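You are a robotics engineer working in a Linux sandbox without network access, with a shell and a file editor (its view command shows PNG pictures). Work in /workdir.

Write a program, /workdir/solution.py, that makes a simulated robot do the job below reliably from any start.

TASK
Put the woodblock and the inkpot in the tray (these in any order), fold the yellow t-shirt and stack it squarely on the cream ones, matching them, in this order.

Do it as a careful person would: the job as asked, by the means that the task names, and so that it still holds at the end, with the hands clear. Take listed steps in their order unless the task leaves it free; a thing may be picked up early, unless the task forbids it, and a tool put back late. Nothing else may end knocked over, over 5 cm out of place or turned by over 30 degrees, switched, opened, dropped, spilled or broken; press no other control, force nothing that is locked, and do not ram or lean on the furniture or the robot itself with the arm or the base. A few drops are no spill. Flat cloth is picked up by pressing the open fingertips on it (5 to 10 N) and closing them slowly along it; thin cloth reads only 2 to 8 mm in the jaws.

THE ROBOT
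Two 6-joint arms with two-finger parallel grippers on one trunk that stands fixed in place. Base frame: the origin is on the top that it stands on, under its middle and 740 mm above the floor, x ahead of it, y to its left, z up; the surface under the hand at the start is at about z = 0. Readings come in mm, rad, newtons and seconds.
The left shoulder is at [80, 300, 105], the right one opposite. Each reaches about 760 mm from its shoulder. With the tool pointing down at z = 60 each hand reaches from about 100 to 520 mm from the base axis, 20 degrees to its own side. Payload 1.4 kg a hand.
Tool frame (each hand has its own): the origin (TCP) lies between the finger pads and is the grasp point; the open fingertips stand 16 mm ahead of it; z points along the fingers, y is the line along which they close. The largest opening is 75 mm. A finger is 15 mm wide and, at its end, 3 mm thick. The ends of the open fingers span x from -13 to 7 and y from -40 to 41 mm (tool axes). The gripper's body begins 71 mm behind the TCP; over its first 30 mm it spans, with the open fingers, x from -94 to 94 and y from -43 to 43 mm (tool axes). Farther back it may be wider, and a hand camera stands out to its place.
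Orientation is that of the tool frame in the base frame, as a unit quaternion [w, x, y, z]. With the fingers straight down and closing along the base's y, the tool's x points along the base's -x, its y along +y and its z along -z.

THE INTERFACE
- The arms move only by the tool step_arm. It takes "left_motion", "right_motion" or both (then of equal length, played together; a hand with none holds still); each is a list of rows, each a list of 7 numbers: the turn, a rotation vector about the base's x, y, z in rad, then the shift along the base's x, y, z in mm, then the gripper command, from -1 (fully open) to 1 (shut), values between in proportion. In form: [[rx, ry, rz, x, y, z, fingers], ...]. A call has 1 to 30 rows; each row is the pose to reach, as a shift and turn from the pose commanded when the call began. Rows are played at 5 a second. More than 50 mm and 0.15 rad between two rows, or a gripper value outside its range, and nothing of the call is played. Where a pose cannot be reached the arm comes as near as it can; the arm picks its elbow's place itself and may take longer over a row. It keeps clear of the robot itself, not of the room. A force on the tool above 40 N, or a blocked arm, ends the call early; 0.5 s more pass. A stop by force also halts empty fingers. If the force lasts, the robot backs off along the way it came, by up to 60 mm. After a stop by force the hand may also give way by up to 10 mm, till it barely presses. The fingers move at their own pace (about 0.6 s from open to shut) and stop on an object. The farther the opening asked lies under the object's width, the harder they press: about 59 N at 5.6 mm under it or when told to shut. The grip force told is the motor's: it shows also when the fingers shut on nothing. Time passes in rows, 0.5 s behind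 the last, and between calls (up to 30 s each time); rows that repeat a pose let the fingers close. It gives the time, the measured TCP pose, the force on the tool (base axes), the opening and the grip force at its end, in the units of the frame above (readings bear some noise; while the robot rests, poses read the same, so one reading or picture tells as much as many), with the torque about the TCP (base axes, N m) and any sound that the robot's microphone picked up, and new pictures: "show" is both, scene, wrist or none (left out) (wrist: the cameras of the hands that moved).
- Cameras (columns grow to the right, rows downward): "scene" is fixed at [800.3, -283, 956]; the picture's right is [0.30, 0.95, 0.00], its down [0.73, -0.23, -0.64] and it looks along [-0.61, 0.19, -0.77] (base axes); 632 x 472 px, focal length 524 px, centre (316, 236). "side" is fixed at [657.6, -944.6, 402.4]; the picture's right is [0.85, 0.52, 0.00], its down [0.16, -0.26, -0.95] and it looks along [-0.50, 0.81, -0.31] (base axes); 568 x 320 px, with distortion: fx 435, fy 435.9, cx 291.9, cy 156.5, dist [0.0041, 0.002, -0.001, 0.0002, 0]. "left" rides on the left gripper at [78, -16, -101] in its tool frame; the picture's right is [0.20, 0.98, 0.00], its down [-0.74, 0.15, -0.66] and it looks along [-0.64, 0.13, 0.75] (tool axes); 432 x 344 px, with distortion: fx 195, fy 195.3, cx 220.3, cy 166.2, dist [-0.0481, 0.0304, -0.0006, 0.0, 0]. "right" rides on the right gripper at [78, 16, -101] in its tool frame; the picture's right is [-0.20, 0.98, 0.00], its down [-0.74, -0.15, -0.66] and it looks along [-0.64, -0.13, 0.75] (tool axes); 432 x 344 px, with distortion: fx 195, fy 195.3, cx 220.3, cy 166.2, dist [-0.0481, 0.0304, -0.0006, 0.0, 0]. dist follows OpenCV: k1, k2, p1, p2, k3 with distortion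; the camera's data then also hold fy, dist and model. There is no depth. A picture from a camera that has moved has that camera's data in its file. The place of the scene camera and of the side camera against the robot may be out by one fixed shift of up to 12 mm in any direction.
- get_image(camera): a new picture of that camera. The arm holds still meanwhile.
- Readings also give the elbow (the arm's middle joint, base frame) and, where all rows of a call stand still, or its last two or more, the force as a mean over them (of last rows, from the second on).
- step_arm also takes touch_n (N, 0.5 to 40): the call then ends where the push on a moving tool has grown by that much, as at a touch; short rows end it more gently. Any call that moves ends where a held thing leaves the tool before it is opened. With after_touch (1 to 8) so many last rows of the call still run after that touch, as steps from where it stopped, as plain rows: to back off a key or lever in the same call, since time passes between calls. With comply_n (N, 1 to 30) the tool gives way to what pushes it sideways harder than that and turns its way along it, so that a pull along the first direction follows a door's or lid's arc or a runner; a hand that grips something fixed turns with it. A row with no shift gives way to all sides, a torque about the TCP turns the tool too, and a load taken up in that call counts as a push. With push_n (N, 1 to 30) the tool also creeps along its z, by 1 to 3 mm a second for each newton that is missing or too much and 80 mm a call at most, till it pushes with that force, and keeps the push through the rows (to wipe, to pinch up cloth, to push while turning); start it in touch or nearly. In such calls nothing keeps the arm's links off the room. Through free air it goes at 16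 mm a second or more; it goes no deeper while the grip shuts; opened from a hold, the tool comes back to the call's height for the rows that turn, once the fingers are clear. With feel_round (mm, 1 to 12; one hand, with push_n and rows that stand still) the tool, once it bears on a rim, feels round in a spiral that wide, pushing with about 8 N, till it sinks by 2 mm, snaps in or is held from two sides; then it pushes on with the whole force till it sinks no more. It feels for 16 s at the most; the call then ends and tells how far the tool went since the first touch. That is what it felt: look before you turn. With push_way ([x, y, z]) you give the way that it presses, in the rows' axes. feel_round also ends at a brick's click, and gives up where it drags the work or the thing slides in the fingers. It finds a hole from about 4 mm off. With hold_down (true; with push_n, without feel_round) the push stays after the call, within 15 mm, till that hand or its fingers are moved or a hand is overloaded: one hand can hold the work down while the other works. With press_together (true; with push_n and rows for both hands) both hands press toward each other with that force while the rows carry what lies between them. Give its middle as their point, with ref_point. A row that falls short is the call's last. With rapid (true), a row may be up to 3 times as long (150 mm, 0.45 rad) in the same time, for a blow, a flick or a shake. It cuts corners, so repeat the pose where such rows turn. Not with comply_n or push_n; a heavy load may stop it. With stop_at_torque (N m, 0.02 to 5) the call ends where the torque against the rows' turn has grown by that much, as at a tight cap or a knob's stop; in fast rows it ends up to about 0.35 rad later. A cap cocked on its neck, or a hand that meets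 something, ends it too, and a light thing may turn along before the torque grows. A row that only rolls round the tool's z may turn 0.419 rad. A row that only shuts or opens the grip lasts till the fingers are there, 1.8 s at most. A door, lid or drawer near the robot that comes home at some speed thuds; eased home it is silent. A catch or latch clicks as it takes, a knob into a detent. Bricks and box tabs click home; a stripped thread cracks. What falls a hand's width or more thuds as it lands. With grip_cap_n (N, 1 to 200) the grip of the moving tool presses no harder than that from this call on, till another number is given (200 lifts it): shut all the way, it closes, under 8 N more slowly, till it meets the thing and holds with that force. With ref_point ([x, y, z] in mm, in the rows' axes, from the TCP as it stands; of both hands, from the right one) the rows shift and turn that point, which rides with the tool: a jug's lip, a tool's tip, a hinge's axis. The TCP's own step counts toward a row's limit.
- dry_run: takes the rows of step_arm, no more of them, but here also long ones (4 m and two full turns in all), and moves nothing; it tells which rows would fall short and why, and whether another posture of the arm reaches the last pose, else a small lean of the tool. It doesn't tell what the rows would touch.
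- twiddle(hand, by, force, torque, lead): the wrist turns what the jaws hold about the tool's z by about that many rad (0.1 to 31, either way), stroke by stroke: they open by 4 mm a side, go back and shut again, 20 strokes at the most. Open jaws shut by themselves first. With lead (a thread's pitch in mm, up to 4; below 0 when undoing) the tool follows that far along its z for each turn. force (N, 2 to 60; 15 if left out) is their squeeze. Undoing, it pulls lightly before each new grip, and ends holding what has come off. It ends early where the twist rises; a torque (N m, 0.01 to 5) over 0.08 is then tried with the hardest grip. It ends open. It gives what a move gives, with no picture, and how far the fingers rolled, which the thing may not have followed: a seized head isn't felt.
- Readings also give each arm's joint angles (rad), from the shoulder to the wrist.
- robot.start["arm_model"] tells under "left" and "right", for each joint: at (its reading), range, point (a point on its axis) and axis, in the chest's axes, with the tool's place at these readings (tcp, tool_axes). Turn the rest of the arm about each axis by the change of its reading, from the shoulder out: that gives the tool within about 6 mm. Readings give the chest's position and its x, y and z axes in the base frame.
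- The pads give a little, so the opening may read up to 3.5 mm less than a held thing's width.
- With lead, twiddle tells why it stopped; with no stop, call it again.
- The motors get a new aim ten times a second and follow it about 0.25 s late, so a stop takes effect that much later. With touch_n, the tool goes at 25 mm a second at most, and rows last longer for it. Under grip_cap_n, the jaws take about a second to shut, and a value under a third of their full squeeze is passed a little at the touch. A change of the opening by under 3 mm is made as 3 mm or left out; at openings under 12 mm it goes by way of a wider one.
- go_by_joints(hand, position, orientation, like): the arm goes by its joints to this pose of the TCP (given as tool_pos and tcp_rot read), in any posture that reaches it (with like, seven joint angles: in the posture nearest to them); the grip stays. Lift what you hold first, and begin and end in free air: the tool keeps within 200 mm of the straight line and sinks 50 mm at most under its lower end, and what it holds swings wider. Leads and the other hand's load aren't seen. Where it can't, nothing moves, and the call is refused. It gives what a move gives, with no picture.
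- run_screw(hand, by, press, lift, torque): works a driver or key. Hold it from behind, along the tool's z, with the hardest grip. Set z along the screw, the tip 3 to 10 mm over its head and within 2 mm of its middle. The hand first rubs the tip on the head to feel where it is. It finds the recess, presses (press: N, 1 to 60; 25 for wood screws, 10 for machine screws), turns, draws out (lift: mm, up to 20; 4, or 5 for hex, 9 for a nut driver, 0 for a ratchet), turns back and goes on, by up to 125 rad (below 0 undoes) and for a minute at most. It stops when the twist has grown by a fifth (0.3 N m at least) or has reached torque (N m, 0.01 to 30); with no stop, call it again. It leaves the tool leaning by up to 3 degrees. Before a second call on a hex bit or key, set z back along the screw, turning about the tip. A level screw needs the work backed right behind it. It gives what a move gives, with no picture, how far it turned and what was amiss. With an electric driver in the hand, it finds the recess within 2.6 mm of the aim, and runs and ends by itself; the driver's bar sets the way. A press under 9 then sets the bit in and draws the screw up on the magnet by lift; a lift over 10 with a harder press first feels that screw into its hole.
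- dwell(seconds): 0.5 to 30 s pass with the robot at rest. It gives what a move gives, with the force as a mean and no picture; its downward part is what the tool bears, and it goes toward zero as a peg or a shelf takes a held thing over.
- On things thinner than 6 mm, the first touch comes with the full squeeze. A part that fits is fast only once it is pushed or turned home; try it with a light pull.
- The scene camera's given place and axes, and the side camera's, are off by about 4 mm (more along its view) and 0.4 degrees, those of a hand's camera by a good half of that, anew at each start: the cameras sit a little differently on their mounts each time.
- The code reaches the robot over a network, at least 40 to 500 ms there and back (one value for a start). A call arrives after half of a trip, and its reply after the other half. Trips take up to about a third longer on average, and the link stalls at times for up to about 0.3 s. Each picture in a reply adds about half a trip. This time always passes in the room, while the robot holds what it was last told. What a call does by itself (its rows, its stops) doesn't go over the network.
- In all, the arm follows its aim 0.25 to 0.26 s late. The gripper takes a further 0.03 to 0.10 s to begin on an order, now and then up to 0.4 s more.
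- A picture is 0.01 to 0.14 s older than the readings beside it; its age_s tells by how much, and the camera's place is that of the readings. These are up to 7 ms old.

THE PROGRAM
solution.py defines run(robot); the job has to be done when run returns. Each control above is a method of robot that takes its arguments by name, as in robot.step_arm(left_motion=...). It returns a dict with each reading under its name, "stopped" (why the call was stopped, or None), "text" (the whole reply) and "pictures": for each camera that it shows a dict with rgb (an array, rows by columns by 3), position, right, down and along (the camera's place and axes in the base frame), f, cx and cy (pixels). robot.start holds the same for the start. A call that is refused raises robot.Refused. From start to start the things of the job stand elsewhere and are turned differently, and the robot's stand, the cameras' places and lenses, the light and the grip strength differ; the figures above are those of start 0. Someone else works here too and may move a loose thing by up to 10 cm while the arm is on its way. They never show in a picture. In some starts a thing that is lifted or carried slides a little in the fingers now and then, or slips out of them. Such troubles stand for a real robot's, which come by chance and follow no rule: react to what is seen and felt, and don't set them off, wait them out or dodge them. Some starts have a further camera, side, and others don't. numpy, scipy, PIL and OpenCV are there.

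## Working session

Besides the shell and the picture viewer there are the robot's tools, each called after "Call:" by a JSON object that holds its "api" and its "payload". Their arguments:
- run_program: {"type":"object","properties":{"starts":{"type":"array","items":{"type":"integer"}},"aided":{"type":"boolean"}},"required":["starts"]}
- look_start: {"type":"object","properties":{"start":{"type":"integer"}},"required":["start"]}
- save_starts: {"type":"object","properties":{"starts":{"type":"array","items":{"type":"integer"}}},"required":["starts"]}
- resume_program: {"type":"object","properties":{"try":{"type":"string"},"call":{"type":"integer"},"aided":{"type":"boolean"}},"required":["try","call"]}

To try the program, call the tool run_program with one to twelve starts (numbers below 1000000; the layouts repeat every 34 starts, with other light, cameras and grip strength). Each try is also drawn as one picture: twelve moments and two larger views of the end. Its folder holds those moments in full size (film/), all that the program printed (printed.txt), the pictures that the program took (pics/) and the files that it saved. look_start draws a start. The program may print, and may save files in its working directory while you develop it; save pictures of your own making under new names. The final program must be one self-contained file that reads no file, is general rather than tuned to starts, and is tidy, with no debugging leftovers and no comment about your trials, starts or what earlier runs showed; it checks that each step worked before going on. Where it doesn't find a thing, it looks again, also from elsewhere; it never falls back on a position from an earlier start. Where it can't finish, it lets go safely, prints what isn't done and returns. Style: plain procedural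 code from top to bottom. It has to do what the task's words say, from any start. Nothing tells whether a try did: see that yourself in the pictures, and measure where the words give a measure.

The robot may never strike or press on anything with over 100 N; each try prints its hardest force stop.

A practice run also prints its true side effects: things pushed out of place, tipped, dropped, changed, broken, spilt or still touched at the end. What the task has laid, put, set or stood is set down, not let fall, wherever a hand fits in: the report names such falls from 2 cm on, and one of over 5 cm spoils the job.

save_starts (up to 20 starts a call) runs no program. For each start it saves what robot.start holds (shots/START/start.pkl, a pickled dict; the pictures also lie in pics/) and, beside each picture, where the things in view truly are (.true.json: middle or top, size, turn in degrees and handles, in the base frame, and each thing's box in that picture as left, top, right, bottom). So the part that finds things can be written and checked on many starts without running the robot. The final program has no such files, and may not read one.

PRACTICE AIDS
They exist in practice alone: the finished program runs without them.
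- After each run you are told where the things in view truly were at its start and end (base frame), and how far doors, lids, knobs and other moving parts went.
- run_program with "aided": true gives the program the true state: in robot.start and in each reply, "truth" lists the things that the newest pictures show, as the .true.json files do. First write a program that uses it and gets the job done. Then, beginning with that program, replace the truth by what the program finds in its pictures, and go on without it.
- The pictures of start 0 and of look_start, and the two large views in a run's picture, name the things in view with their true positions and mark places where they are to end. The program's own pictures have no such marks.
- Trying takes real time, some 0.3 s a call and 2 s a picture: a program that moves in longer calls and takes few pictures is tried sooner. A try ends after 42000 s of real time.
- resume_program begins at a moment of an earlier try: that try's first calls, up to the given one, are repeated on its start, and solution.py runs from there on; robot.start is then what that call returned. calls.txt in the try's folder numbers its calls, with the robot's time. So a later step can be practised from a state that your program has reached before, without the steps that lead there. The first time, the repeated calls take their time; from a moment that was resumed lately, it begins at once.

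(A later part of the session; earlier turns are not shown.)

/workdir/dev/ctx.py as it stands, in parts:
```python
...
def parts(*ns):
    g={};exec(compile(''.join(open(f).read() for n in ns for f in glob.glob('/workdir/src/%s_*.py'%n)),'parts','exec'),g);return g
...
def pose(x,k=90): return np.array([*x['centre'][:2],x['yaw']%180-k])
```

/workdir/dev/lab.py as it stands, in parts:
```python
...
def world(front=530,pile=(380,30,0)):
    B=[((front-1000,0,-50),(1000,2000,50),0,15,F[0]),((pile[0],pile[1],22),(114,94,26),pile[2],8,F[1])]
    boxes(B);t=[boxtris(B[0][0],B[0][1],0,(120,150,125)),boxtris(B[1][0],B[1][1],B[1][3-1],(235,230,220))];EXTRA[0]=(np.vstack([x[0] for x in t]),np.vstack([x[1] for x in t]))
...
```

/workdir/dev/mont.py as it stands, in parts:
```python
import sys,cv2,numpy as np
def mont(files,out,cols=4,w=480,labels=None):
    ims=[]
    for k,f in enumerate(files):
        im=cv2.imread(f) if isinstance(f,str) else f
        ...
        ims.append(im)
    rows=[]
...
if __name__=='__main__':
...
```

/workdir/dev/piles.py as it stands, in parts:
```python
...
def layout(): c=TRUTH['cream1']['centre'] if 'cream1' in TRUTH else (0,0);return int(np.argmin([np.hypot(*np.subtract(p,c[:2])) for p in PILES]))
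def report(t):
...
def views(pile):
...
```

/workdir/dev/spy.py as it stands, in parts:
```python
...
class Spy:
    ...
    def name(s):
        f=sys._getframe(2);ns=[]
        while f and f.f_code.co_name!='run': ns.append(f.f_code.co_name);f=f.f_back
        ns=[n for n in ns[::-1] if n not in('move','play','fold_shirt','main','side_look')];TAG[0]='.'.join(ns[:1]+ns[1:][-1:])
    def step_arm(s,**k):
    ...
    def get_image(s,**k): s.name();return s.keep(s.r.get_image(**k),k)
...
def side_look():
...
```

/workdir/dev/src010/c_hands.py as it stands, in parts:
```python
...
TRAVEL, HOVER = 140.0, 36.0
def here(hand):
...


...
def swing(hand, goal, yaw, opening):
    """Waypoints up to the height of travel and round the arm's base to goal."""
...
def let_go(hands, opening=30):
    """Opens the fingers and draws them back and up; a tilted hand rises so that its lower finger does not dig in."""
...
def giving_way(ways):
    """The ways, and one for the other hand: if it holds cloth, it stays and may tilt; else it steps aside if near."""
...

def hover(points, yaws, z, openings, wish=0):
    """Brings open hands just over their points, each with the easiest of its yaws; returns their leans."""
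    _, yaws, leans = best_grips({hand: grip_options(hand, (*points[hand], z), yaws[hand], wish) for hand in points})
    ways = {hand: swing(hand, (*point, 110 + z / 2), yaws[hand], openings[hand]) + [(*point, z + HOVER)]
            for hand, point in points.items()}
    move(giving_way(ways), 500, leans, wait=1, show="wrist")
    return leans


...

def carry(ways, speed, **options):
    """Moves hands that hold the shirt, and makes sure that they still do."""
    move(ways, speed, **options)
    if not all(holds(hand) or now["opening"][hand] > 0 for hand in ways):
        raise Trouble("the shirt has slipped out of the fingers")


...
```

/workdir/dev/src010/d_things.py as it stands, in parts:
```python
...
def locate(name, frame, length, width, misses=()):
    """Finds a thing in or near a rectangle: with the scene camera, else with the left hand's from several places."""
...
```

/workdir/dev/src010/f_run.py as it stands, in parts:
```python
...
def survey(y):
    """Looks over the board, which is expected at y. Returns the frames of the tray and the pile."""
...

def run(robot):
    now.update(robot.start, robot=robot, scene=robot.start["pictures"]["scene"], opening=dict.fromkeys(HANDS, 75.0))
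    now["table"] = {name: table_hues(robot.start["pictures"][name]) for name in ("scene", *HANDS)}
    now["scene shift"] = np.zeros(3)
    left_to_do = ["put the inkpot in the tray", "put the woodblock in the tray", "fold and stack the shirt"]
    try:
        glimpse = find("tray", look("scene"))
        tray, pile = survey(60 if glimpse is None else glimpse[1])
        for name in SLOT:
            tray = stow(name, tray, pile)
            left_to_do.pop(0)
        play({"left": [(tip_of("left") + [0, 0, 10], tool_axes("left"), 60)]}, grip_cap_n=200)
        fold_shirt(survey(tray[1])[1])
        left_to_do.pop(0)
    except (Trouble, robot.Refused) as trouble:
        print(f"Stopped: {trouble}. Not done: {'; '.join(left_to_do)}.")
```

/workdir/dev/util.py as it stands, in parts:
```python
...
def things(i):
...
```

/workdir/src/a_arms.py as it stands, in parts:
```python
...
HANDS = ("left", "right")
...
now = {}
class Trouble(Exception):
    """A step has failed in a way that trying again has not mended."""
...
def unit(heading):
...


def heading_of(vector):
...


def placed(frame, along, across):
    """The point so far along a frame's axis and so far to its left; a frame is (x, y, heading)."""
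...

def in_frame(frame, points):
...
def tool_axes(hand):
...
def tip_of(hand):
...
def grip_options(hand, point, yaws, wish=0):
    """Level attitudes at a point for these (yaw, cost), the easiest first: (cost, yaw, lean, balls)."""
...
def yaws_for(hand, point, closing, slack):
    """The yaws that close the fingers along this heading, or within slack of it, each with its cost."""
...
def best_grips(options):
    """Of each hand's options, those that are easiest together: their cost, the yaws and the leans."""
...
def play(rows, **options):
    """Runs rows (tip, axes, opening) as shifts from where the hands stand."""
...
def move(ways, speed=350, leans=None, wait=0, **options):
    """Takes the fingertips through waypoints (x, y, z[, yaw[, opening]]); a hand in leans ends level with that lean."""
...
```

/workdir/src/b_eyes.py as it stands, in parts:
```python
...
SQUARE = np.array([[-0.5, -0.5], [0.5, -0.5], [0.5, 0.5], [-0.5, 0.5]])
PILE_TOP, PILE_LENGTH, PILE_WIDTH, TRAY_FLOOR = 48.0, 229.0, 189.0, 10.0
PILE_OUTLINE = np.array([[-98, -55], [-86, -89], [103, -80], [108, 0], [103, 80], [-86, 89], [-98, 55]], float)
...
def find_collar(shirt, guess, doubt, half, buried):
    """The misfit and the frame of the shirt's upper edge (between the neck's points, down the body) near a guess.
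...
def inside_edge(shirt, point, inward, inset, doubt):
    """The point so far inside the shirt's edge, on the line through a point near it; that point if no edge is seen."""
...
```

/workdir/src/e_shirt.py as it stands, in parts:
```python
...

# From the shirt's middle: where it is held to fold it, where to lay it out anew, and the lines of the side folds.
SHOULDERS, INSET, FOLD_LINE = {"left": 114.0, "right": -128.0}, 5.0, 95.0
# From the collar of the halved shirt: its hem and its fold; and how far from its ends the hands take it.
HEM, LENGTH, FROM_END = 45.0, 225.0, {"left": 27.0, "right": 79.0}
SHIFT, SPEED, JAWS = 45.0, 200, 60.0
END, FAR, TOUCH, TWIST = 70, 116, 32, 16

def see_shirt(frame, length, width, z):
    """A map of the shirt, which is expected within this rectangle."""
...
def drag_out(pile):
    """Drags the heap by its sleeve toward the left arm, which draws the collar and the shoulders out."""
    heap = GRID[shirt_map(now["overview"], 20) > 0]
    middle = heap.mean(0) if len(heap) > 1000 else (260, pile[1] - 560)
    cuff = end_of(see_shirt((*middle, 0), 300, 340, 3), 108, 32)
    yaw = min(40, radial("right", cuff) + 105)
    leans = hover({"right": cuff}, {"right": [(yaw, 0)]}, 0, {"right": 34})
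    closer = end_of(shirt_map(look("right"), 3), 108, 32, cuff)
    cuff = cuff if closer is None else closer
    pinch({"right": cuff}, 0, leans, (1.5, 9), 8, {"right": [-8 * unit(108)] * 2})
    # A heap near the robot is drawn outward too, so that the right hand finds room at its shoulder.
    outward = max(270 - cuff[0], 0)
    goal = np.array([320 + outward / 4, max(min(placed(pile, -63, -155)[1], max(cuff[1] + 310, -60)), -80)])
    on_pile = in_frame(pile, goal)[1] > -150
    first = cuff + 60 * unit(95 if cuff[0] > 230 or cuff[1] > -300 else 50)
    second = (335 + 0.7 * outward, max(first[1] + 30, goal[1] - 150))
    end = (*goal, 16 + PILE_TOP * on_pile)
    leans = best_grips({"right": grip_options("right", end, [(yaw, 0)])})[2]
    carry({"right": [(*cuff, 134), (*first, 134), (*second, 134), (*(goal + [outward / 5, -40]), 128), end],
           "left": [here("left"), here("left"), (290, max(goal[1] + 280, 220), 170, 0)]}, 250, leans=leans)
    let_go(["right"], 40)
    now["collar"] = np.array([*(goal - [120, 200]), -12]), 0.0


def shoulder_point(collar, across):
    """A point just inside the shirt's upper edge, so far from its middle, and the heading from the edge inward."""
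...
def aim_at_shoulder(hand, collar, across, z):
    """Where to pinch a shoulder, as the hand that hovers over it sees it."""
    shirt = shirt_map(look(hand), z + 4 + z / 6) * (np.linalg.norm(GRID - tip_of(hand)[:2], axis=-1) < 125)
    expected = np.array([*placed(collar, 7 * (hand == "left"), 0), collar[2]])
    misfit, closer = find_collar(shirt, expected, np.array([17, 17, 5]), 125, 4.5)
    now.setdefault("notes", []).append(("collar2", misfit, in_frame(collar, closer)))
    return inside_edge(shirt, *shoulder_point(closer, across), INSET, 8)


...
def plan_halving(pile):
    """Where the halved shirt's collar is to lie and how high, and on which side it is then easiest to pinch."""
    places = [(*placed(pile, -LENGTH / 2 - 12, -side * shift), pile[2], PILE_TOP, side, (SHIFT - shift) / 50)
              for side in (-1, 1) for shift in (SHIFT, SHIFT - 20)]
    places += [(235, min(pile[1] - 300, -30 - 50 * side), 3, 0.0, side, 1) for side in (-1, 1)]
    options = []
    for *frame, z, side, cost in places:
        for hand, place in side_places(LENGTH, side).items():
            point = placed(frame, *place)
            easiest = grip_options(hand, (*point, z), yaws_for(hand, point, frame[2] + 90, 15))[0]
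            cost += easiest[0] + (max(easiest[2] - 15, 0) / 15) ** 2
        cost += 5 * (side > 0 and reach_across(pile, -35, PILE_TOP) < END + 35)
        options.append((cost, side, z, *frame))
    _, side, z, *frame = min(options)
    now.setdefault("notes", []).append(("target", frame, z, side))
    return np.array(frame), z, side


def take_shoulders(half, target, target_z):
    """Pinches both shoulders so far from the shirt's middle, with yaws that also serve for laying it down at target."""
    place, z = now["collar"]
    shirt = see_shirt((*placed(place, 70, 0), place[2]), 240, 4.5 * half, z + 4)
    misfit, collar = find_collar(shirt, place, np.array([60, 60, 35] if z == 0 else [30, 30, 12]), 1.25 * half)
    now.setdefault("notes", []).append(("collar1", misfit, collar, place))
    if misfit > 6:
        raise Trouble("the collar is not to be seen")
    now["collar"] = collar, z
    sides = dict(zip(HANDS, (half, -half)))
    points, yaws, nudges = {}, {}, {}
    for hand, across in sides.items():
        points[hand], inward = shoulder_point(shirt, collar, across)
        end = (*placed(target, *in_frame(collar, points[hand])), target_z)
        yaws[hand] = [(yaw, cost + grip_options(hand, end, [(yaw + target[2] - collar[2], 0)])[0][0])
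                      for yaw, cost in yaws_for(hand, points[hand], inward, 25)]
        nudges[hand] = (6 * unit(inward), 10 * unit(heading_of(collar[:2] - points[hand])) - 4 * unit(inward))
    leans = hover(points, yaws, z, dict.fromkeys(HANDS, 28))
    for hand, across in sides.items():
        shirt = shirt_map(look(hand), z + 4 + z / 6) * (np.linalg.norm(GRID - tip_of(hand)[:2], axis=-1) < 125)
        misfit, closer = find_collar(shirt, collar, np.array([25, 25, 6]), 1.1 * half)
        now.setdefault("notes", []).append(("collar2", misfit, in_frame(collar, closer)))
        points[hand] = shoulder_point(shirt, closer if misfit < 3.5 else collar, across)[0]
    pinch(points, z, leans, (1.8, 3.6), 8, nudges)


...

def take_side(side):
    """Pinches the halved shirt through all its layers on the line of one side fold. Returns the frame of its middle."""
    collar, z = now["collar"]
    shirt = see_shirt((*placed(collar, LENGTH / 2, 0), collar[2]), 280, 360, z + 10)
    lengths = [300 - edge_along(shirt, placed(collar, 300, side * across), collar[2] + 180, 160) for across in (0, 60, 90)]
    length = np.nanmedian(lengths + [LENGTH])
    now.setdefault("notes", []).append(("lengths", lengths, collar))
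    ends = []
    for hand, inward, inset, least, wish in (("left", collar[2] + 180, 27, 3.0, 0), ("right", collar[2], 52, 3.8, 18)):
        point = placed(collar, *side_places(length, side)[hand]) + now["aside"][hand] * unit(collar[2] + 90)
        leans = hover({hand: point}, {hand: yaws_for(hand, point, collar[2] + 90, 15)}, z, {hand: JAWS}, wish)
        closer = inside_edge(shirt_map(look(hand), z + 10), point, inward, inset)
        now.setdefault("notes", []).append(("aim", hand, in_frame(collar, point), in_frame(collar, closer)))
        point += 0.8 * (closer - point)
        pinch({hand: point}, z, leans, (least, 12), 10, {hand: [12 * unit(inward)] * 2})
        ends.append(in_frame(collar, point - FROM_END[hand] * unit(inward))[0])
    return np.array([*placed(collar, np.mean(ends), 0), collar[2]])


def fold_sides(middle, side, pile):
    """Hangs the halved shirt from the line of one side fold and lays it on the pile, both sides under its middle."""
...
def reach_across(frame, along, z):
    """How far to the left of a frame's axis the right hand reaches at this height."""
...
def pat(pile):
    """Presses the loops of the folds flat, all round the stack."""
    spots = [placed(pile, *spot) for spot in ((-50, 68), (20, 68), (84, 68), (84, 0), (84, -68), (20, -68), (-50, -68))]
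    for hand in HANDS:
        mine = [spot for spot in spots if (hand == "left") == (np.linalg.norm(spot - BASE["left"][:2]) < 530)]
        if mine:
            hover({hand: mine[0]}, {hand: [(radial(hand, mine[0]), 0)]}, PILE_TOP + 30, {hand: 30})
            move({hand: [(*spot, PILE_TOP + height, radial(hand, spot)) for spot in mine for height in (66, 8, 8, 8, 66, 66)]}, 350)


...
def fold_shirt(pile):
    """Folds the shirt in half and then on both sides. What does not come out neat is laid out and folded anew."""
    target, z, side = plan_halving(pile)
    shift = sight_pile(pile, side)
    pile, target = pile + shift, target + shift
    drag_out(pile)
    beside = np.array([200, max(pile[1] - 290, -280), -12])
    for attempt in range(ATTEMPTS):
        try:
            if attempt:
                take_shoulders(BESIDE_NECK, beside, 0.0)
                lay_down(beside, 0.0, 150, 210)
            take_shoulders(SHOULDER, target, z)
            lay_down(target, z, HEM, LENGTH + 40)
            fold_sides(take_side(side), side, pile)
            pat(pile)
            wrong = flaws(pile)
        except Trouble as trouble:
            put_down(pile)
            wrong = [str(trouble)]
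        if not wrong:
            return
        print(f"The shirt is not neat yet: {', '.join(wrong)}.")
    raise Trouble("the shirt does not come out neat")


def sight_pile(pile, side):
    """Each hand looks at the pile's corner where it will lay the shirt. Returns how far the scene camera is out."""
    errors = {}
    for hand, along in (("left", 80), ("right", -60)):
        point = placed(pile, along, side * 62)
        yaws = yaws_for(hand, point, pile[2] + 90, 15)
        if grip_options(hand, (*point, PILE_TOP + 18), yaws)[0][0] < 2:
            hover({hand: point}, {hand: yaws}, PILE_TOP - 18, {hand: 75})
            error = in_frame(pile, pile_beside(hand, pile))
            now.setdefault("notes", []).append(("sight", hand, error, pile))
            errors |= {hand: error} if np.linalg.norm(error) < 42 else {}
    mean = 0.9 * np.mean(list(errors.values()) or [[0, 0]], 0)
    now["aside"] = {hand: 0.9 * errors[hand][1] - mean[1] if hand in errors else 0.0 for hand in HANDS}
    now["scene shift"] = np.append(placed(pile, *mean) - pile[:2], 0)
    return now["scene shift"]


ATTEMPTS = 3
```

```bash
cd /workdir && python3 - <<'EOF'
p='src/c_hands.py';s=open(p).read()
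old=s[s.index('def hover('):s.index('def carry(')]
new='''def hover(points, yaws, z, opening, wish=0):
    """Brings open hands just over their points, each with the easiest of its yaws; returns their leans."""
    _, yaws, leans = best_grips({hand: grip_options(hand, (*points[hand], z), yaws[hand], wish) for hand in points})
    ways = {hand: swing(hand, (*point, 110 + z / 2), yaws[hand], opening) + [(*point, z + HOVER)]
            for hand, point in points.items()}
    move(giving_way(ways), 500, leans, wait=1, show="wrist")
    return leans


def pinch(points, z, leans, opening, widths, force, nudges):
    """Presses the open fingertips on the cloth and shuts them.

    A hand that holds less or more than widths tries again, shifted by the first or the second of its nudges.
    """
    for tries_left in (2, 1, 0):
        aims = {}
        for hand, point in points.items():
            # A leaning hand slides forward as it presses.
            aim = point - leans[hand] / 4 * unit(here(hand)[3])
            aims[hand] = [(*aim, max(tip_of(hand)[2], z + 25), here(hand)[3], opening), (*aim, z + 7)]
        move(giving_way(aims), 100, {hand: leans[hand] for hand in points}, show="wrist")
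        play({hand: [(tip_of(hand), tool_axes(hand), share * opening) for share in (1, 1, 1, 0.6, 0.25, 0)]
              for hand in points}, push_n=force, push_way=[0, 0, -1], show="wrist")
        held = {hand: now[hand + "_grip_width"] for hand in points}
        now.setdefault("notes", []).append(("held", held))
        points = {hand: point + nudges[hand][int(held[hand] > widths[1])] for hand, point in points.items()
                  if held[hand] < 1.5 or tries_left and not widths[0] <= held[hand] <= widths[1]}
        if not points:
            return
        let_go(points, opening)
        force = 10
    raise Trouble("the fingers do not get hold of the shirt")


'''
s=s.replace(old,new);open(p,'w').write(s)

p='src/e_shirt.py';s=open(p).read()
s=s.replace('{"right": [(yaw, 0)]}, 0, {"right": 34})','{"right": [(yaw, 0)]}, 0, 34)')
s=s.replace('pinch({"right": cuff}, 0, leans, (1.5, 9)','pinch({"right": cuff}, 0, leans, 34, (1.5, 9)')
s=s.replace('PILE_TOP + 30, {hand: 30})','PILE_TOP + 30, 30)').replace('PILE_TOP - 18, {hand: 75})','PILE_TOP - 18, 75)')
s=s.replace('z, {hand: JAWS}, wish)','z, JAWS, wish)').replace('point, inward, inset)\n','point, inward, inset, 22)\n')
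s=s.replace('pinch({hand: point}, z, leans, (least, 12), 10,','pinch({hand: point}, z, leans, JAWS, (least, JAWS), 10,')
s=s.replace('''    return inside_edge(shirt, *shoulder_point(closer, across), INSET, 8)''','''    # The dragged sleeve may bulge beyond the left shoulder.
    return inside_edge(shirt, *shoulder_point(closer, across), INSET, 8 if hand == "left" else 20)''')
s=s.replace('''(SHIFT - shift) / 50)
              for side in (-1, 1) for shift in (SHIFT, SHIFT - 20)]''','''(shift - SHIFT) / 50)
              for side in (-1, 1) for shift in (SHIFT, SHIFT + 17)]''')
s=s.replace('SHIFT, SPEED, JAWS = 45.0, 200, 60.0','SHIFT, SPEED, JAWS = 28.0, 200, 60.0').replace('END, FAR, TOUCH, TWIST = 70, 116, 32, 16','END, FAR, TOUCH, TWIST = 63, 114, 32, 16')
s=s.replace('HEM, LENGTH, FROM_END = 45.0','HEM, LENGTH, FROM_END = 48.0')
old=s[s.index('def take_shoulders'):s.index('def take_side')]
new='''def take_shoulders(target, target_z):
    """Pinches both shoulders, with yaws that also serve for laying the shirt down at target."""
    place, z = now["collar"]
    shirt = see_shirt((*placed(place, 70, 0), place[2]), 240, 460, z + 4)
    misfit, collar = find_collar(shirt, place, np.array([60, 60, 35] if z == 0 else [30, 30, 12]), 128, 12)
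    now.setdefault("notes", []).append(("collar1", misfit, collar, place))
    if misfit > 6:
        raise Trouble("the collar is not to be seen")
    now["collar"] = collar, z
    points, yaws, nudges = {}, {}, {}
    for hand, across in SHOULDERS.items():
        points[hand], inward = shoulder_point(collar, across)
        end = (*placed(target, *in_frame(collar, points[hand])), target_z)
        yaws[hand] = [(yaw, cost + grip_options(hand, end, [(yaw + target[2] - collar[2], 0)])[0][0])
                      for yaw, cost in yaws_for(hand, points[hand], inward, 25)]
        nudges[hand] = (10 * unit(inward), 8 * unit(heading_of(collar[:2] - points[hand])) - 4 * unit(inward))
    leans = hover(points, yaws, z, 60)
    points = {hand: aim_at_shoulder(hand, collar, across, z) for hand, across in SHOULDERS.items()}
    pinch(points, z, leans, 28, (1.8, 3.6), 8, nudges)


def halve(target, z, side):
    """Hangs the shirt from its shoulders and lays it down with its collar at target, its lower half under its chest."""
    line = tip_of("left") - tip_of("right")
    places = {hand: shoulder_point((0, 0, 0), across)[0] for hand, across in SHOULDERS.items()}
    between = places["left"] - places["right"]
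    taut = (np.linalg.norm(line[:2]) - np.linalg.norm(between)) / 2 + 2
    ways = {}
    for hand, outward in zip(HANDS, (1, -1)):
        below, across = places[hand] + [0, outward * taut]
        yaw = here(hand)[3] + target[2] + heading_of(between) - heading_of(line)
        # The hem touches down later where it hangs beside the pile, so that hand stays behind the other.
        late = 16 * (z > 0 and side * outward < 0)
        path = ((HEM + 5 - late, 463 - below), (HEM + 20 - late, 410 - below), (LENGTH + 42 - late / 2, 223 - below),
                (LENGTH + 32 - late / 2, 217 - below), (below + 18, 28), (below, 8))
        path = [(*placed(target, along, across), z + height, yaw) for along, height in path]
        rise = [tip_of(hand) + [0, 0, 90], (370, tip_of(hand)[1], 400), (370, path[0][1], path[0][2] + 8)]
        ways[hand] = rise + path
    leans = best_grips({hand: grip_options(hand, ways[hand][-2][:3], [(ways[hand][-2][3], 0)]) for hand in HANDS})[2]
    carry({hand: ways[hand][:4] for hand in HANDS}, 300, wait=3, show="scene")
    carry({hand: ways[hand][4:6] for hand in HANDS}, SPEED, wait=1)
    carry({hand: ways[hand][6:8] for hand in HANDS}, SPEED, leans=leans)
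    carry({hand: ways[hand][8:] for hand in HANDS}, 100, leans=leans)
    heading = heading_of(tip_of("left") - tip_of("right")) - heading_of(between)
    collar = np.mean([placed((*tip_of(hand)[:2], heading), *-places[hand]) for hand in HANDS], 0)
    now["collar"] = np.array([*collar, heading]), z
    let_go(HANDS, 34)


'''
s=s.replace(old,new)
old=s[s.index('    beside = np.array([200'):s.index('            fold_sides(take_side')]
new='''    for attempt in range(ATTEMPTS):
        try:
            take_shoulders(target, z)
            halve(target, z, side)
'''
s=s.replace(old,new)
s=s.replace("# From the shirt's middle: where it is held to fold it, where to lay it out anew, and the lines of the side folds.","# From the shirt's middle: where its shoulders are held (and how far inside its edge), and the lines of the side folds.")
open(p,'w').write(s)
EOF
grep -n "hover(\|pinch(\|inside_edge(" src/*.py; sed -n 1,200p dev/sim.py
```

```text
src/b_eyes.py:245:def inside_edge(shirt, point, inward, inset, doubt):
src/c_hands.py:83:def hover(points, yaws, z, opening, wish=0):
src/c_hands.py:92:def pinch(points, z, leans, opening, widths, force, nudges):
src/e_shirt.py:28:    leans = hover({"right": cuff}, {"right": [(yaw, 0)]}, 0, 34)
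src/e_shirt.py:31:    pinch({"right": cuff}, 0, leans, 34, (1.5, 9), 8, {"right": [-8 * unit(108)] * 2})
src/e_shirt.py:59:    return inside_edge(shirt, *shoulder_point(closer, across), INSET, 8 if hand == "left" else 20)
src/e_shirt.py:101:    leans = hover(points, yaws, z, 60)
src/e_shirt.py:103:    pinch(points, z, leans, 28, (1.8, 3.6), 8, nudges)
src/e_shirt.py:144:        leans = hover({hand: point}, {hand: yaws_for(hand, point, collar[2] + 90, 15)}, z, JAWS, wish)
src/e_shirt.py:145:        closer = inside_edge(shirt_map(look(hand), z + 10), point, inward, inset, 22)
src/e_shirt.py:148:        pinch({hand: point}, z, leans, JAWS, (least, JAWS), 10, {hand: [12 * unit(inward)] * 2})
src/e_shirt.py:189:            hover({hand: mine[0]}, {hand: [(radial(hand, mine[0]), 0)]}, PILE_TOP + 30, 30)
src/e_shirt.py:247:            hover({hand: point}, {hand: yaws}, PILE_TOP - 18, 75)
"""stand-in robot: kinematics, lag, the local cloth and flat-shaded pictures"""
import sys,os,pickle,json,time,numpy as np,cv2
sys.path.insert(0,'/workdir/dev')
import util,kin,lab,cloth
from lab import HANDS as LH,A3,tick,boxtris,X,V,at
from kin import Rot,Rz
HS=('left','right')
np.set_printoptions(precision=1,suppress=True,linewidth=200,legacy='1.25');COLS=int(os.environ.get('COLS',8))
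CLOTH=not os.environ.get('NOCLOTH')
class Sim:
    class Refused(Exception): pass
    def __init__(s,i,g):
        s.g=g;s.s0=util.start(i);s.T=util.things(i);s.t=0;s.n=0;s.i=i;s.ims=[];s.dragged=False;s.held={};s.worst={}
        s.c={h:(np.array(s.s0[h+'_tool_pos']),Rot.from_quat(np.roll(s.s0[h+'_tcp_rot'],-1)).as_matrix(),75.) for h in HS}
        b=s.T['stock board'];p=s.T['cream1'];s.front=480 if b['centre'][0]<310 else 530 if b['centre'][0]<355 else 580
        cloth.material(*[(15,.5,.6),(13,.8,.4),(17,.4,.8)][int(os.environ.get('MAT',0))])
        lab.world(s.front,(*p['centre'][:2],p['yaw']-90));s.err=np.random.RandomState(i).randn(3)*[6,6,2]
        cloth.flat(np.array(s.T['yellow t-shirt']['centre'][:2])-[100,0],0);c=X[:,:2].mean(0);X[:,:2]=c+(X[:,:2]-c)*.5
        for h in LH.values(): h['at']=[]
        s.start=s.rep(['scene','left','right'])
    def balls(s,h): p,R,_=s.c[h];return s.g['arm_shape'](h,p+16*R[:,2],R)[1]
    def picture(s,name):
        c={k:v for k,v in s.s0['pictures'][name].items() if k!='rgb'};H,W=s.s0['pictures'][name]['rgb'].shape[:2]
        if name in HS:
            p,R,_=s.c[name];p0=np.array(s.s0[name+'_tool_pos']);R0=Rot.from_quat(np.roll(s.s0[name+'_tcp_rot'],-1)).as_matrix();M=R@R0.T
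            c.update(position=p+M@(c['position']-p0),**{k:M@c[k] for k in('right','down','along')})
        c['dist']=None;t=dict(c);t['position']=c['position']+(s.err if name=='scene' else 0)
        def project(A): d=A-t['position'];z=d@t['along'];return np.c_[util.proj(t,A),np.where(z>5,1/np.maximum(z,1),-1)]
        B=[]
        for n,col in(('stock board',(205,170,120)),('cream1',(235,230,215)),('cream0',(235,230,215)),('tray',(70,100,160)),('inkpot',(50,110,75)),('woodblock',(205,165,115))):
            x=s.T[n];B+=[boxtris(np.array(x['centre']),np.array([20.3,5.5,20]),a,col) for a in range(0,180,30)] if n=='inkpot' else [boxtris(np.array(x['centre']),np.array(x['size'])/2,x['yaw'],col)]
        im,m,z=cloth.draw(project,t['position'],W,H,(np.vstack([b[0] for b in B]),np.vstack([b[1] for b in B])))
        v,u=np.mgrid[:H,:W];ray=((u-t['cx'])/t['f'])[...,None]*t['right']+((v-t['cy'])/t.get('fy',t['f']))[...,None]*t['down']+t['along']
        P=t['position']+ray*(t['position'][2]/np.maximum(-ray[...,2],1e-3))[...,None];im[~m]=np.where((P[...,0]<s.front)[...,None],(132,142,126),(110,75,50))[~m]
        for h in HS:
            if h==name: continue
            for b,r in zip(s.balls(h),s.g['RADII']):
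                q=project(b[None])[0]
                if q[2]>0: im[((u-q[0])**2+(v-q[1])**2<(r*t['f']*q[2])**2)&(z<q[2])]=(55,55,58)
        c['rgb']=np.clip(im,0,255).astype(np.uint8);return c
    def rep(s,cams=(),text=''):
        r=dict(time_s=s.t,stopped=None,text=text,pictures={c:s.picture(c) for c in cams})
        for h,(p,R,w) in s.c.items():
            r[h+'_tool_pos']=list(p);r[h+'_tcp_rot']=list(np.roll(Rot.from_matrix(R).as_quat(),1));r[h+'_force']=[0,0,0];r[h+'_mean force']=[0,0,0]
            r[h+'_grip_width']=max(w,min(s.T[s.held[h][0]]['size'][:2])-2 if h in s.held else (4.2 if 'side' in str(s.g.get('TAG')) else 2.6) if LH[h[0]]['at'] or not(CLOTH and s.dragged) else 0)
        y=s.T['yellow t-shirt']
        if s.dragged:
            rect=cv2.boxPoints(cv2.minAreaRect(X[:,:2].astype(np.float32)))
            y=dict(name=y['name'],centre=X[:,:3].mean(0).tolist(),own_corners=[at(*a).round().tolist() for a in((440,-166),(440,166),(165,205),(165,-205))],neck=((at(0,60)+at(0,-60)+at(12,0))/3).tolist(),top_z=float(X[:,2].max()),corners=[[*map(float,q),0] for q in rect])
        r['truth']=[x for n,x in s.T.items() if n!='yellow t-shirt']+[y]
        if 'scene' in cams or 'side' in cams: tg=s.g.get('TAG',[s.n])[0];hang=any(H['at'] for H in LH.values());lab.shot('',('x' if 'sides' in tg else 'y') if hang else 't',520);s.ims.append((tg,lab.IMS[-1] if 'scene' in cams and s.dragged else None))
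        return r
    def get_image(s,camera): s.t+=.3;return s.rep([camera])
    def dry_run(s,**k): return s.rep()
    def grab(s,h,p,R,w):
        z0=p[2]+16*R[2,2];c0=p+16*R[:,2];H=LH[h[0]];J=[];ex=R[:,0]*[1,1,0];ex/=np.linalg.norm(ex);ey=R[:,1];up=A3(0,0,1)
        for x in(-6,5):
            for k in(-1,0,1):
                c=c0+x*ex+k*w/2*ey;hs=cloth.hits(c);n=len(hs)
                for j,(z,t,wt) in enumerate(hs):
                    cur=A3(c[0],c[1],z);m=n-1-j;q1=c0+x*ex+(k*(1.6+2.2*m)*ey+(1.5+2*m)*up if k else (w/2-1+2.2*m)*up);qp=c+(1.2+2.1*m)*up
                    a=[t,wt,R.T@(cur-p),cur];H['at'].append(a);J.append((a,a[2].copy(),R.T@(q1-p),R.T@(qp-p),k))
        return J
    def step_arm(s,left_motion=None,right_motion=None,rapid=False,push_n=None,show='none',**kw):
        s.n+=1;M={h:m for h,m in zip(HS,(left_motion,right_motion)) if m};n=len(left_motion or right_motion);text='';tag=s.g.get('TAG',[s.n])[0]
        assert all(len(m)==n for m in M.values()) and 1<=n<=30 and not(rapid and push_n)
        seq={}
        for h,m in M.items():
            p0,R0,w0=s.c[h];seq[h]=[s.c[h]];k=3 if rapid else 1
            for row in m:
                p=p0+row[3:6];R=Rot.from_rotvec(row[:3]).as_matrix()@R0;lp,lR,_=seq[h][-1]
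                assert np.linalg.norm(p-lp)<=50*k and Rot.from_matrix(R@lR.T).magnitude()<=.15*k and abs(row[6])<=1,(h,tag,np.linalg.norm(p-lp),Rot.from_matrix(R@lR.T).magnitude(),row[6])
                q,mg=kin.ik(h,p,R)
                if mg<0: s.worst[tag,h,'unreach']=min(s.worst.get((tag,h,'unreach'),0),round(mg,2))
                dq=np.abs(q-kin.ik(h,lp,lR)[0]).max()
                if dq>.62: s.worst[tag,h,'jump']=max(s.worst.get((tag,h,'jump'),0),round(dq,2))
                seq[h].append((p,R,37.5*(1-row[6])))
        for k in range(1,n+1):
            for h in M: s.c[h]=seq[h][k]
            d=s.g['gap'](s.balls('left'),s.g['RADII'],s.balls('right'),s.g['RADII'])
            if d<15: s.worst[tag,'gap']=min(s.worst.get((tag,'gap'),99),round(d))
        live=CLOTH and s.dragged
        for h in M:
            p,R,w=s.c[h];tip=p+16*R[:,2]
            if h in s.held:
                nm,off,dy=s.held[h];s.T[nm]['centre']=(tip+R@off).tolist();s.T[nm]['yaw']=dy+np.degrees(np.arctan2(R[1,1],R[0,1]))
                if w>20: del s.held[h];s.T[nm]['centre'][2]=10+s.T[nm]['size'][2]/2
            elif w<1 and not push_n and seq[h][0][2]>20:
                for nm in('inkpot','woodblock'):
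                    if np.linalg.norm(tip-s.T[nm]['centre'])<30: s.held[h]=(nm,R.T@(s.T[nm]['centre']-tip),s.T[nm]['yaw']-np.degrees(np.arctan2(R[1,1],R[0,1])))
        if push_n:
            J=[]
            for h in M:
                p,R,w=s.c[h];p=p.copy();p[2]=-16*R[2,2]+(48 if s.g['in_frame'](np.array([*s.T['cream1']['centre'][:2],0]),p).__abs__().max()<112 and abs(p[1]-s.T['cream1']['centre'][1])<105 else 0);s.c[h]=(p,R,w);LH[h[0]].update(p=p,R=R)
                if live and w<1: J+=s.grab(h,p,R,seq[h][0][2])
            for u in np.arange(1,7)/6*live:
                for a,q0,q1,qp,k in J: a[2][:]=q0+(qp-q0)*u
                if live: tick()
            for u in np.arange(1,25)/24*live:
                for a,q0,q1,qp,k in J: a[2][:]=qp+(q1-qp)*(u if k else np.sqrt(1-(1-u)**2))
                if live: tick()
        elif live and any(LH[h[0]]['at'] for h in HS):
            ts=np.clip((np.arange(1,6*n+16)[:,None]-np.arange(3,11))/6,0,n)
            for T in ts:
                for h in M:
                    p=np.mean([seq[h][min(int(t),n-1)][0]*(1-(t-min(int(t),n-1)))+seq[h][min(int(t),n-1)+1][0]*(t-min(int(t),n-1)) for t in T],0);t=T.mean();k=min(int(t),n-1)
                    R=Rot.from_rotvec(Rot.from_matrix(seq[h][k+1][1]@seq[h][k][1].T).as_rotvec()*(t-k)).as_matrix()@seq[h][k][1];LH[h[0]].update(p=p,R=R)
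                    if seq[h][k][2]>15: LH[h[0]]['at']=[]
                tick()
        if not s.dragged and 'right' in M and seq['right'][0][2]<1 and s.c['right'][2]>15:
            s.dragged=True;tip=s.c['right'][0];f='/tmp/dragged.npy'
            if not os.path.exists(f):
                lab.world(2000,(-900,0,0));cloth.flat((0,0),0);lab.wait(.5);lab.pinch((400,120,0),(400,-120,0));lab.go((340,100,170),(340,-100,170));lab.go((200,90,130),(200,-90,130));lab.go((130,70,50),(130,-100,50));lab.go((190,60,50),(190,-100,50));lab.let();lab.wait(1);lab.save(f);p=s.T['cream1'];lab.world(s.front,(*p['centre'][:2],p['yaw']-90))
            lab.load(f);X[:,:2]-=(at(0,56)+at(0,-56))[:2]/2;X[:,:3]=X[:,:3]@Rz(np.radians(-10)).T+[tip[0]-120,tip[1]-205,0]
        if 0:
            cloth.flat((0,0),0);X[:,0]=np.minimum(X[:,0],500-X[:,0]);X[:,:2]+=s.c['right'][0][:2]+[-50,135]
        elif not CLOTH and s.dragged and len(M)==2 and seq['right'][0][2]<1 and s.c['right'][2]>15:
            a,b=[s.c[h][0] for h in HS];ang=np.arctan2(*(a-b)[1::-1])-np.pi/2;cloth.flat((0,0),0);X[:,0]=np.minimum(X[:,0],460-X[:,0])-48;X[:,1]=np.clip(X[:,1],-190,190);X[:,:3]=X[:,:3]@Rz(ang).T+(a+b)/2*[1,1,0]+[0,0,50*(a[2]>50)]
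        s.t+=n*.2+.8
        return s.rep({'both':['scene',*M],'scene':['scene'],'wrist':list(M),'none':[]}[show],text)
if __name__=='__main__':
    from mont import mont
    src=open('/workdir/solution.py').read();os.makedirs('/tmp/fk%d'%os.getpid(),exist_ok=True);os.chdir('/tmp/fk%d'%os.getpid());ims=[];labs=[]
    for i in map(int,sys.argv[1:]):
        g={};exec(compile(src,'solution.py','exec'),g);exec(os.environ.get('SET',''),g);f=Sim(i,g);t=time.time()
        if os.environ.get('Q'): g['print']=lambda *a,**k:print(*a) if str(a[0])[:4] in('TROU','Stop') else None
        g['run'](f);p=f.T['cream1']
        print('start',i,'time',round(f.t,1),'calls',f.n,'cpu',round(time.time()-t,1),f.worst,lab.fmt(lab.judge(p['centre'],p['yaw']-90)) if CLOTH and np.median(X[:,2])>45 else '')
        if os.environ.get('L'): [print(e['tag'],np.array(e['r'].get('left_tool_pos',0)).round(),np.array(e['r'].get('right_tool_pos',0)).round(),e['strain'] and {h:max(v) for h,v in e['strain'].items()},e.get('notes')) for e in g['LOG'] if any(t in e['tag'] for t in os.environ['L'].split())]
        if os.environ.get('N'): print(*[n for e in g['LOG'] for n in e.get('notes',[]) if n[0] in os.environ['N'].split()])
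        print('   strain',{(e['tag'],h[0]):max(v) for e in g.get('LOG',[]) for h,v in (e['strain'] or {}).items() if max(v)>2.5})
        for tg,im in f.ims:
            if any(t in tg for t in os.environ.get('TAGS','.').split()) and im is not None: ims.append(im);labs.append('%d %s'%(i,tg[:22]))
        if CLOTH: lab.shot('end','t',330);ims.append(lab.IMS[-1]);labs.append('end');k=-len(ims)%COLS;ims+=[0*ims[-1]]*k;labs+=['']*k
    if CLOTH: mont(ims,os.environ.get('OUT','/workdir/pics/m.png'),COLS,int(os.environ.get('W',240)),labs)
    os.system('rm -rf /tmp/fk%d'%os.getpid())
```

```bash
cd /workdir && python3 - <<'EOF'
import sys;sys.path.insert(0,'dev');import util,numpy as np
from ctx import *
g=parts('a');globals().update({k:v for k,v in g.items() if k[0]!='_'})
np.set_printoptions(precision=0,suppress=True,linewidth=200,legacy='1.25')
for i in range(34):
    T=util.things(i);b=T['stock board'];P=pose(T['cream1']);t=T['tray']
    if i in(0,1,2,3,4,8,10,29,19,11): print(i,b['size'],np.round(b['centre']),round(b['yaw'],1),'pile',P,'board in pile',in_frame(P,b['centre']),'tray',in_frame(P,t['centre']),'shirt',np.round(T['yellow t-shirt']['centre']))
print(T.keys());print(b)
EOF
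```

```text
0 [220.0, 360.0, 6.0] [296.  43.   3.] 88.0 pile [359.  42.  -2.] board in pile [-63.  -1.] tray [-193.   -1.] shirt [ 266. -548.   32.]
1 [220.0, 360.0, 6.0] [370. 249.   3.] 71.0 pile [431. 231. -18.] board in pile [-64.  -2.] tray [-194.    0.] shirt [ 354. -316.   32.]
2 [220.0, 360.0, 6.0] [338.  38.   3.] 90.0 pile [401.  40.   0.] board in pile [-63.  -2.] tray [-193.   -1.] shirt [ 174. -576.   32.]
3 [220.0, 360.0, 6.0] [367.  -4.   3.] 80.0 pile [430. -12.  -9.] board in pile [-63.  -2.] tray [-193.   -0.] shirt [ 362. -516.   32.]
4 [220.0, 360.0, 6.0] [349.  35.   3.] 87.0 pile [412.  34.  -2.] board in pile [-63.  -1.] tray [-193.    0.] shirt [ 300. -626.   32.]
8 [220.0, 360.0, 6.0] [389. 307.   3.] 90.0 pile [453. 308.   0.] board in pile [-64.  -1.] tray [-193.   -1.] shirt [ 277. -207.   32.]
10 [220.0, 360.0, 6.0] [358. 354.   3.] 98.0 pile [421. 364.   8.] board in pile [-64.  -1.] tray [-193.   -1.] shirt [ 346. -192.   32.]
11 [220.0, 360.0, 6.0] [348. 131.   3.] 103.0 pile [409. 147.  13.] board in pile [-63.  -2.] tray [-193.   -2.] shirt [ 277. -409.   32.]
19 [220.0, 360.0, 6.0] [347. 194.   3.] 85.0 pile [410. 190.  -5.] board in pile [-63.  -2.] tray [-193.   -1.] shirt [ 312. -372.   32.]
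29 [220.0, 360.0, 6.0] [400. 371.   3.] 92.0 pile [463. 376.   3.] board in pile [-63.  -2.] tray [-193.    0.] shirt [ 346. -286.   32.]
dict_keys(['woodblock', 'traytop', 'inkpot', 'yellow t-shirt', 'purple block', 'cream1', 'cream0', 'stock board', 'tray', 'address label', 'label feeder'])
{'name': 'stock board', 'centre': [338.0, 22.0, 3.0], 'size': [220.0, 360.0, 6.0], 'yaw': 86.0, 'tilt': 0, 'foot_top_z': [0.0, 6.0], 'box': [363, 260, 512, 373]}
```

View /workdir/shots/29/pics/000_scene.png

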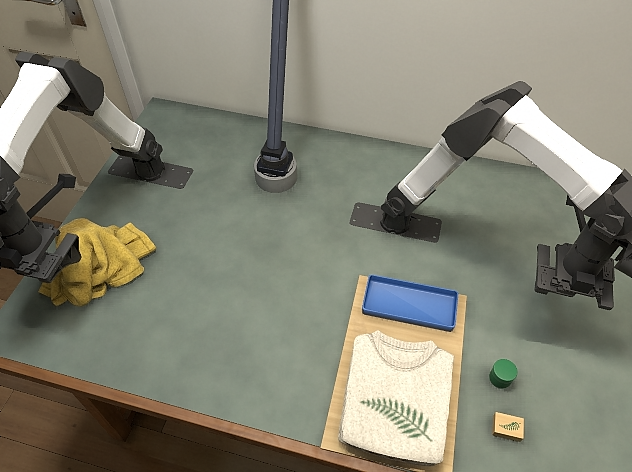

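```bash
cd /workdir && python3 - <<'EOF'
p='src/f_run.py';s=open(p).read()
s=s.replace('''def run(robot):''','''def slide_board(tray, goal):
    """Pushes the board sideways by its edge till the tray on it stands level with goal."""
    for _ in range(3):
        distance = in_frame(tray, goal)[1]
        if abs(distance) < 20:
            return
        way = np.sign(distance)
        start, end = (placed(tray, 122, across - way * BOARD_WIDTH / 2) for across in (-45 * way, distance))
        over = swing("left", (*start, TRAVEL), tray[2] - 90 * way, 75) + [(*start, HOVER)]
        move(giving_way({"left": over}), 500, {"left": -15}, wait=1, show="wrist")
        move({"left": [(*start, 7)]}, 100, {"left": -15})
        tips = np.linspace(tip_of("left"), (*end, tip_of("left")[2]), int(abs(distance) / 14) + 4)
        play({"left": [(tip, tool_axes("left"), 75) for tip in (tips[0], *tips, tips[-1])]}, push_n=4, push_way=[0, 0, -1], show="both")
        let_go(["left"], 75)
        tray = locate("tray", (*goal[:2], tray[2]), 140, 320)
        now.setdefault("notes", []).append(("slid", distance, in_frame(tray, goal)))
    if abs(in_frame(tray, goal)[1]) > 35:
        raise Trouble("the board does not slide to its place")


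def stack_shirt(tray, pile):
    """Folds the shirt onto the pile; if that lies too far from the right arm, the board is moved over and back."""
    lack = FAR + 30 - reach_across(pile, -35, PILE_TOP + 162)
    if lack < 0:
        return fold_shirt(pile)
    nearer = placed(tray, 0, -lack - 35)
    slide_board(tray, nearer)
    moved, pile = survey(nearer[1])
    try:
        fold_shirt(pile)
    finally:
        slide_board(moved + now["scene shift"], tray + now["scene shift"])


def run(robot):''')
s=s.replace("fold_shirt(survey(tray[1])[1])","stack_shirt(*survey(tray[1]))")
open(p,'w').write(s)
p='src/b_eyes.py';s=open(p).read()
s=s.replace("PILE_TOP, PILE_LENGTH, PILE_WIDTH, TRAY_FLOOR = 48.0, 229.0, 189.0, 10.0","PILE_TOP, PILE_LENGTH, PILE_WIDTH, BOARD_WIDTH, TRAY_FLOOR = 48.0, 229.0, 189.0, 220.0, 10.0")
open(p,'w').write(s)
p='dev/spy.py';s=open(p).read()
s=s.replace("'fold_shirt','main'","'fold_shirt','stack_shirt','main'");open(p,'w').write(s)
EOF
cat > dev/var.py <<'EOF'
def before(spy):
    global ATTEMPTS
    VAR['k']=layout();ATTEMPTS=1
_pat=pat;_flaws=flaws
def pat(pile):
    now['robot'].get_image(camera='scene');side_look();report('laid');_pat(pile)
def flaws(pile):
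    w=_flaws(pile);side_look();report('end');views(pile)
    return w
EOF
python3 - <<'EOF'
import sys;sys.path.insert(0,'/workdir/dev');import util,numpy as np
from ctx import *
g=parts('a','b','c','e');globals().update({k:v for k,v in g.items() if k[0]!='_'})
np.set_printoptions(precision=0,suppress=True,linewidth=200,legacy='1.25')
for i in range(34):
    T=util.things(i);P=pose(T['cream1']);r=reach_across(P,-35,210)
    if r<300: print(i,P,round(r),[(n,np.round(x['centre'][:2])) for n,x in T.items() if n in('purple block','address label','label feeder') or n not in ('woodblock', 'traytop', 'inkpot', 'yellow t-shirt','cream1', 'cream0', 'stock board', 'tray')])
EOF
```

```text
1 [431. 231. -18.] 129 [('address label', array([265., 915.])), ('purple block', array([400., 855.])), ('label feeder', array([239., 915.]))]
8 [453. 308.   0.] 68 [('address label', array([265., 965.])), ('label feeder', array([239., 965.])), ('purple block', array([400., 905.]))]
10 [421. 364.   8.] 35 [('label feeder', array([239., 965.])), ('address label', array([265., 965.])), ('purple block', array([400., 905.])), ('polishing bar', array([196., 675.])), ('slip strop', array([186., 585.])), ('slip stone', array([206., 735.]))]
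11 [409. 147.  13.] 291 [('purple block', array([400., 705.]))]
19 [410. 190.  -5.] 196 [('purple block', array([400., 805.])), ('address label', array([265., 865.])), ('label feeder', array([239., 865.]))]
23 [433. 110.  -8.] 255 [('purple block', array([400., 705.]))]
29 [463. 376.   3.] -4 [('address label', array([265., 965.])), ('label feeder', array([239., 965.])), ('purple block', array([400., 905.]))]
```

```bash
cd /workdir && python3 - <<'EOF'
p='src/f_run.py';s=open(p).read()
s=s.replace("lack = FAR + 30 - reach","lack = FAR - reach").replace("-lack - 35)","-lack - 50)");open(p,'w').write(s)
p='dev/sim.py';s=open(p).read()
s=s.replace("""        if push_n:
            J=[]""","""        if push_n and 'left' in M and s.c['left'][2]>70:
            d=s.c['left'][0]-seq['left'][0][0];d[2]=0;d*=1-45/np.linalg.norm(d)
            for nm in('stock board','cream1','cream0','tray','inkpot','woodblock'): s.T[nm]['centre']=(s.T[nm]['centre']+d).tolist()
            p=s.T['cream1'];lab.world(s.front,(*p['centre'][:2],p['yaw']-90))
            if s.dragged: X[:,:3]+=d
        elif push_n:
            J=[]""");open(p,'w').write(s)
EOF
dev/build.sh dev/spy.py dev/piles.py dev/var.py; S='SET="find_collar=lambda s,g,d,h,b:(1,g);inside_edge=lambda s,p,i,n,d:p;flaws=lambda p:[]"'; time N="target slid" NOCLOTH=1 dev/pair.sh "$S" "8 29 20 3 11 9" "$S" "10 1 6 27 23 33"
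```

```text
1132 solution.py
start 8 time 125.3 calls 57 cpu 11.1 {('take_side.hover', 'gap'): 13} 
('slid', -83.6222903147692, array([0. , 1.2])) ('target', [235, -83.86312224231153, 3], 0.0, 1) ('slid', 84.84371846248487, array([ 0.1, -1.6]))
   strain {('fold_sides.carry', 'r'): 2.7}
start 29 time 126.3 calls 57 cpu 11.9 {('take_side.pinch', 'gap'): 14, ('slide_board', 'left', 'unreach'): -0.17} 
('slid', -159.4481063676252, array([0.1, 0.1])) ('target', [235, -93.4524889692461, 3], 0.0, 1) ('slid', 159.51396390039545, array([0., 0.]))
   strain {('slide_board', 'l'): 6.4}
start 20 time 117.7 calls 53 cpu 10.6 {} 
('target', [225.226244484623, -48.13687775768848, 0.0], 48.0, 1)
start 3 time 105.7 calls 48 cpu 9.0 {} 
('target', [294.74190698993436, -26.618558992016155, -7.0], 48.0, 1)
start 11 time 113.1 calls 49 cpu 9.7 {('fold_sides.let_go', 'gap'): 13} 
('target', [261.9792157297896, 133.7298855379597, 20.0], 48.0, -1)
start 9 time 112.7 calls 51 cpu 10.1 {('halve.carry', 'left', 'jump'): 0.75} 
('target', [215.4262957783767, 100.61855899201615, 7.0], 48.0, -1)
start 10 time 128.7 calls 57 cpu 11.3 {('take_side.hover', 'gap'): 13} 
('slid', -119.2459906358106, array([0.1, 0.7])) ('target', [235, -80, 3], 0.0, 1) ('slid', 119.99437082285233, array([ 1. , -1.1]))
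   strain {('fold_sides.carry', 'r'): 2.6}
start 1 time 102.5 calls 46 cpu 9.2 {('take_side.hover', 'gap'): 14, ('fold_sides.carry', 'left', 'jump'): 0.81} 
('target', [235, -80, 3], 0.0, 1)
   strain {('fold_sides.carry', 'r'): 3.7}
start 6 time 107.9 calls 49 cpu 9.6 {} 
('target', [238.60507289280332, -28.050965656302623, -16.0], 48.0, 1)
start 27 time 107.5 calls 49 cpu 9.1 {} 
('target', [240.95248896924608, -28.0, 0.0], 48.0, 1)
start 23 time 104.9 calls 47 cpu 8.7 {('take_side.clear_view', 'right', 'jump'): 0.64, ('fold_sides.carry', 'gap'): 12, ('fold_sides.let_go', 'gap'): 7} 
('target', [303.3486057861619, 159.19381520387464, -10.0], 48.0, -1)
start 33 time 106.1 calls 49 cpu 9.3 {} 
('target', [270.8687775768847, 7.726244484623045, 0.0], 48.0, 1)
real	1m5.617s
user	2m0.426s
sys	0m2.481s
```

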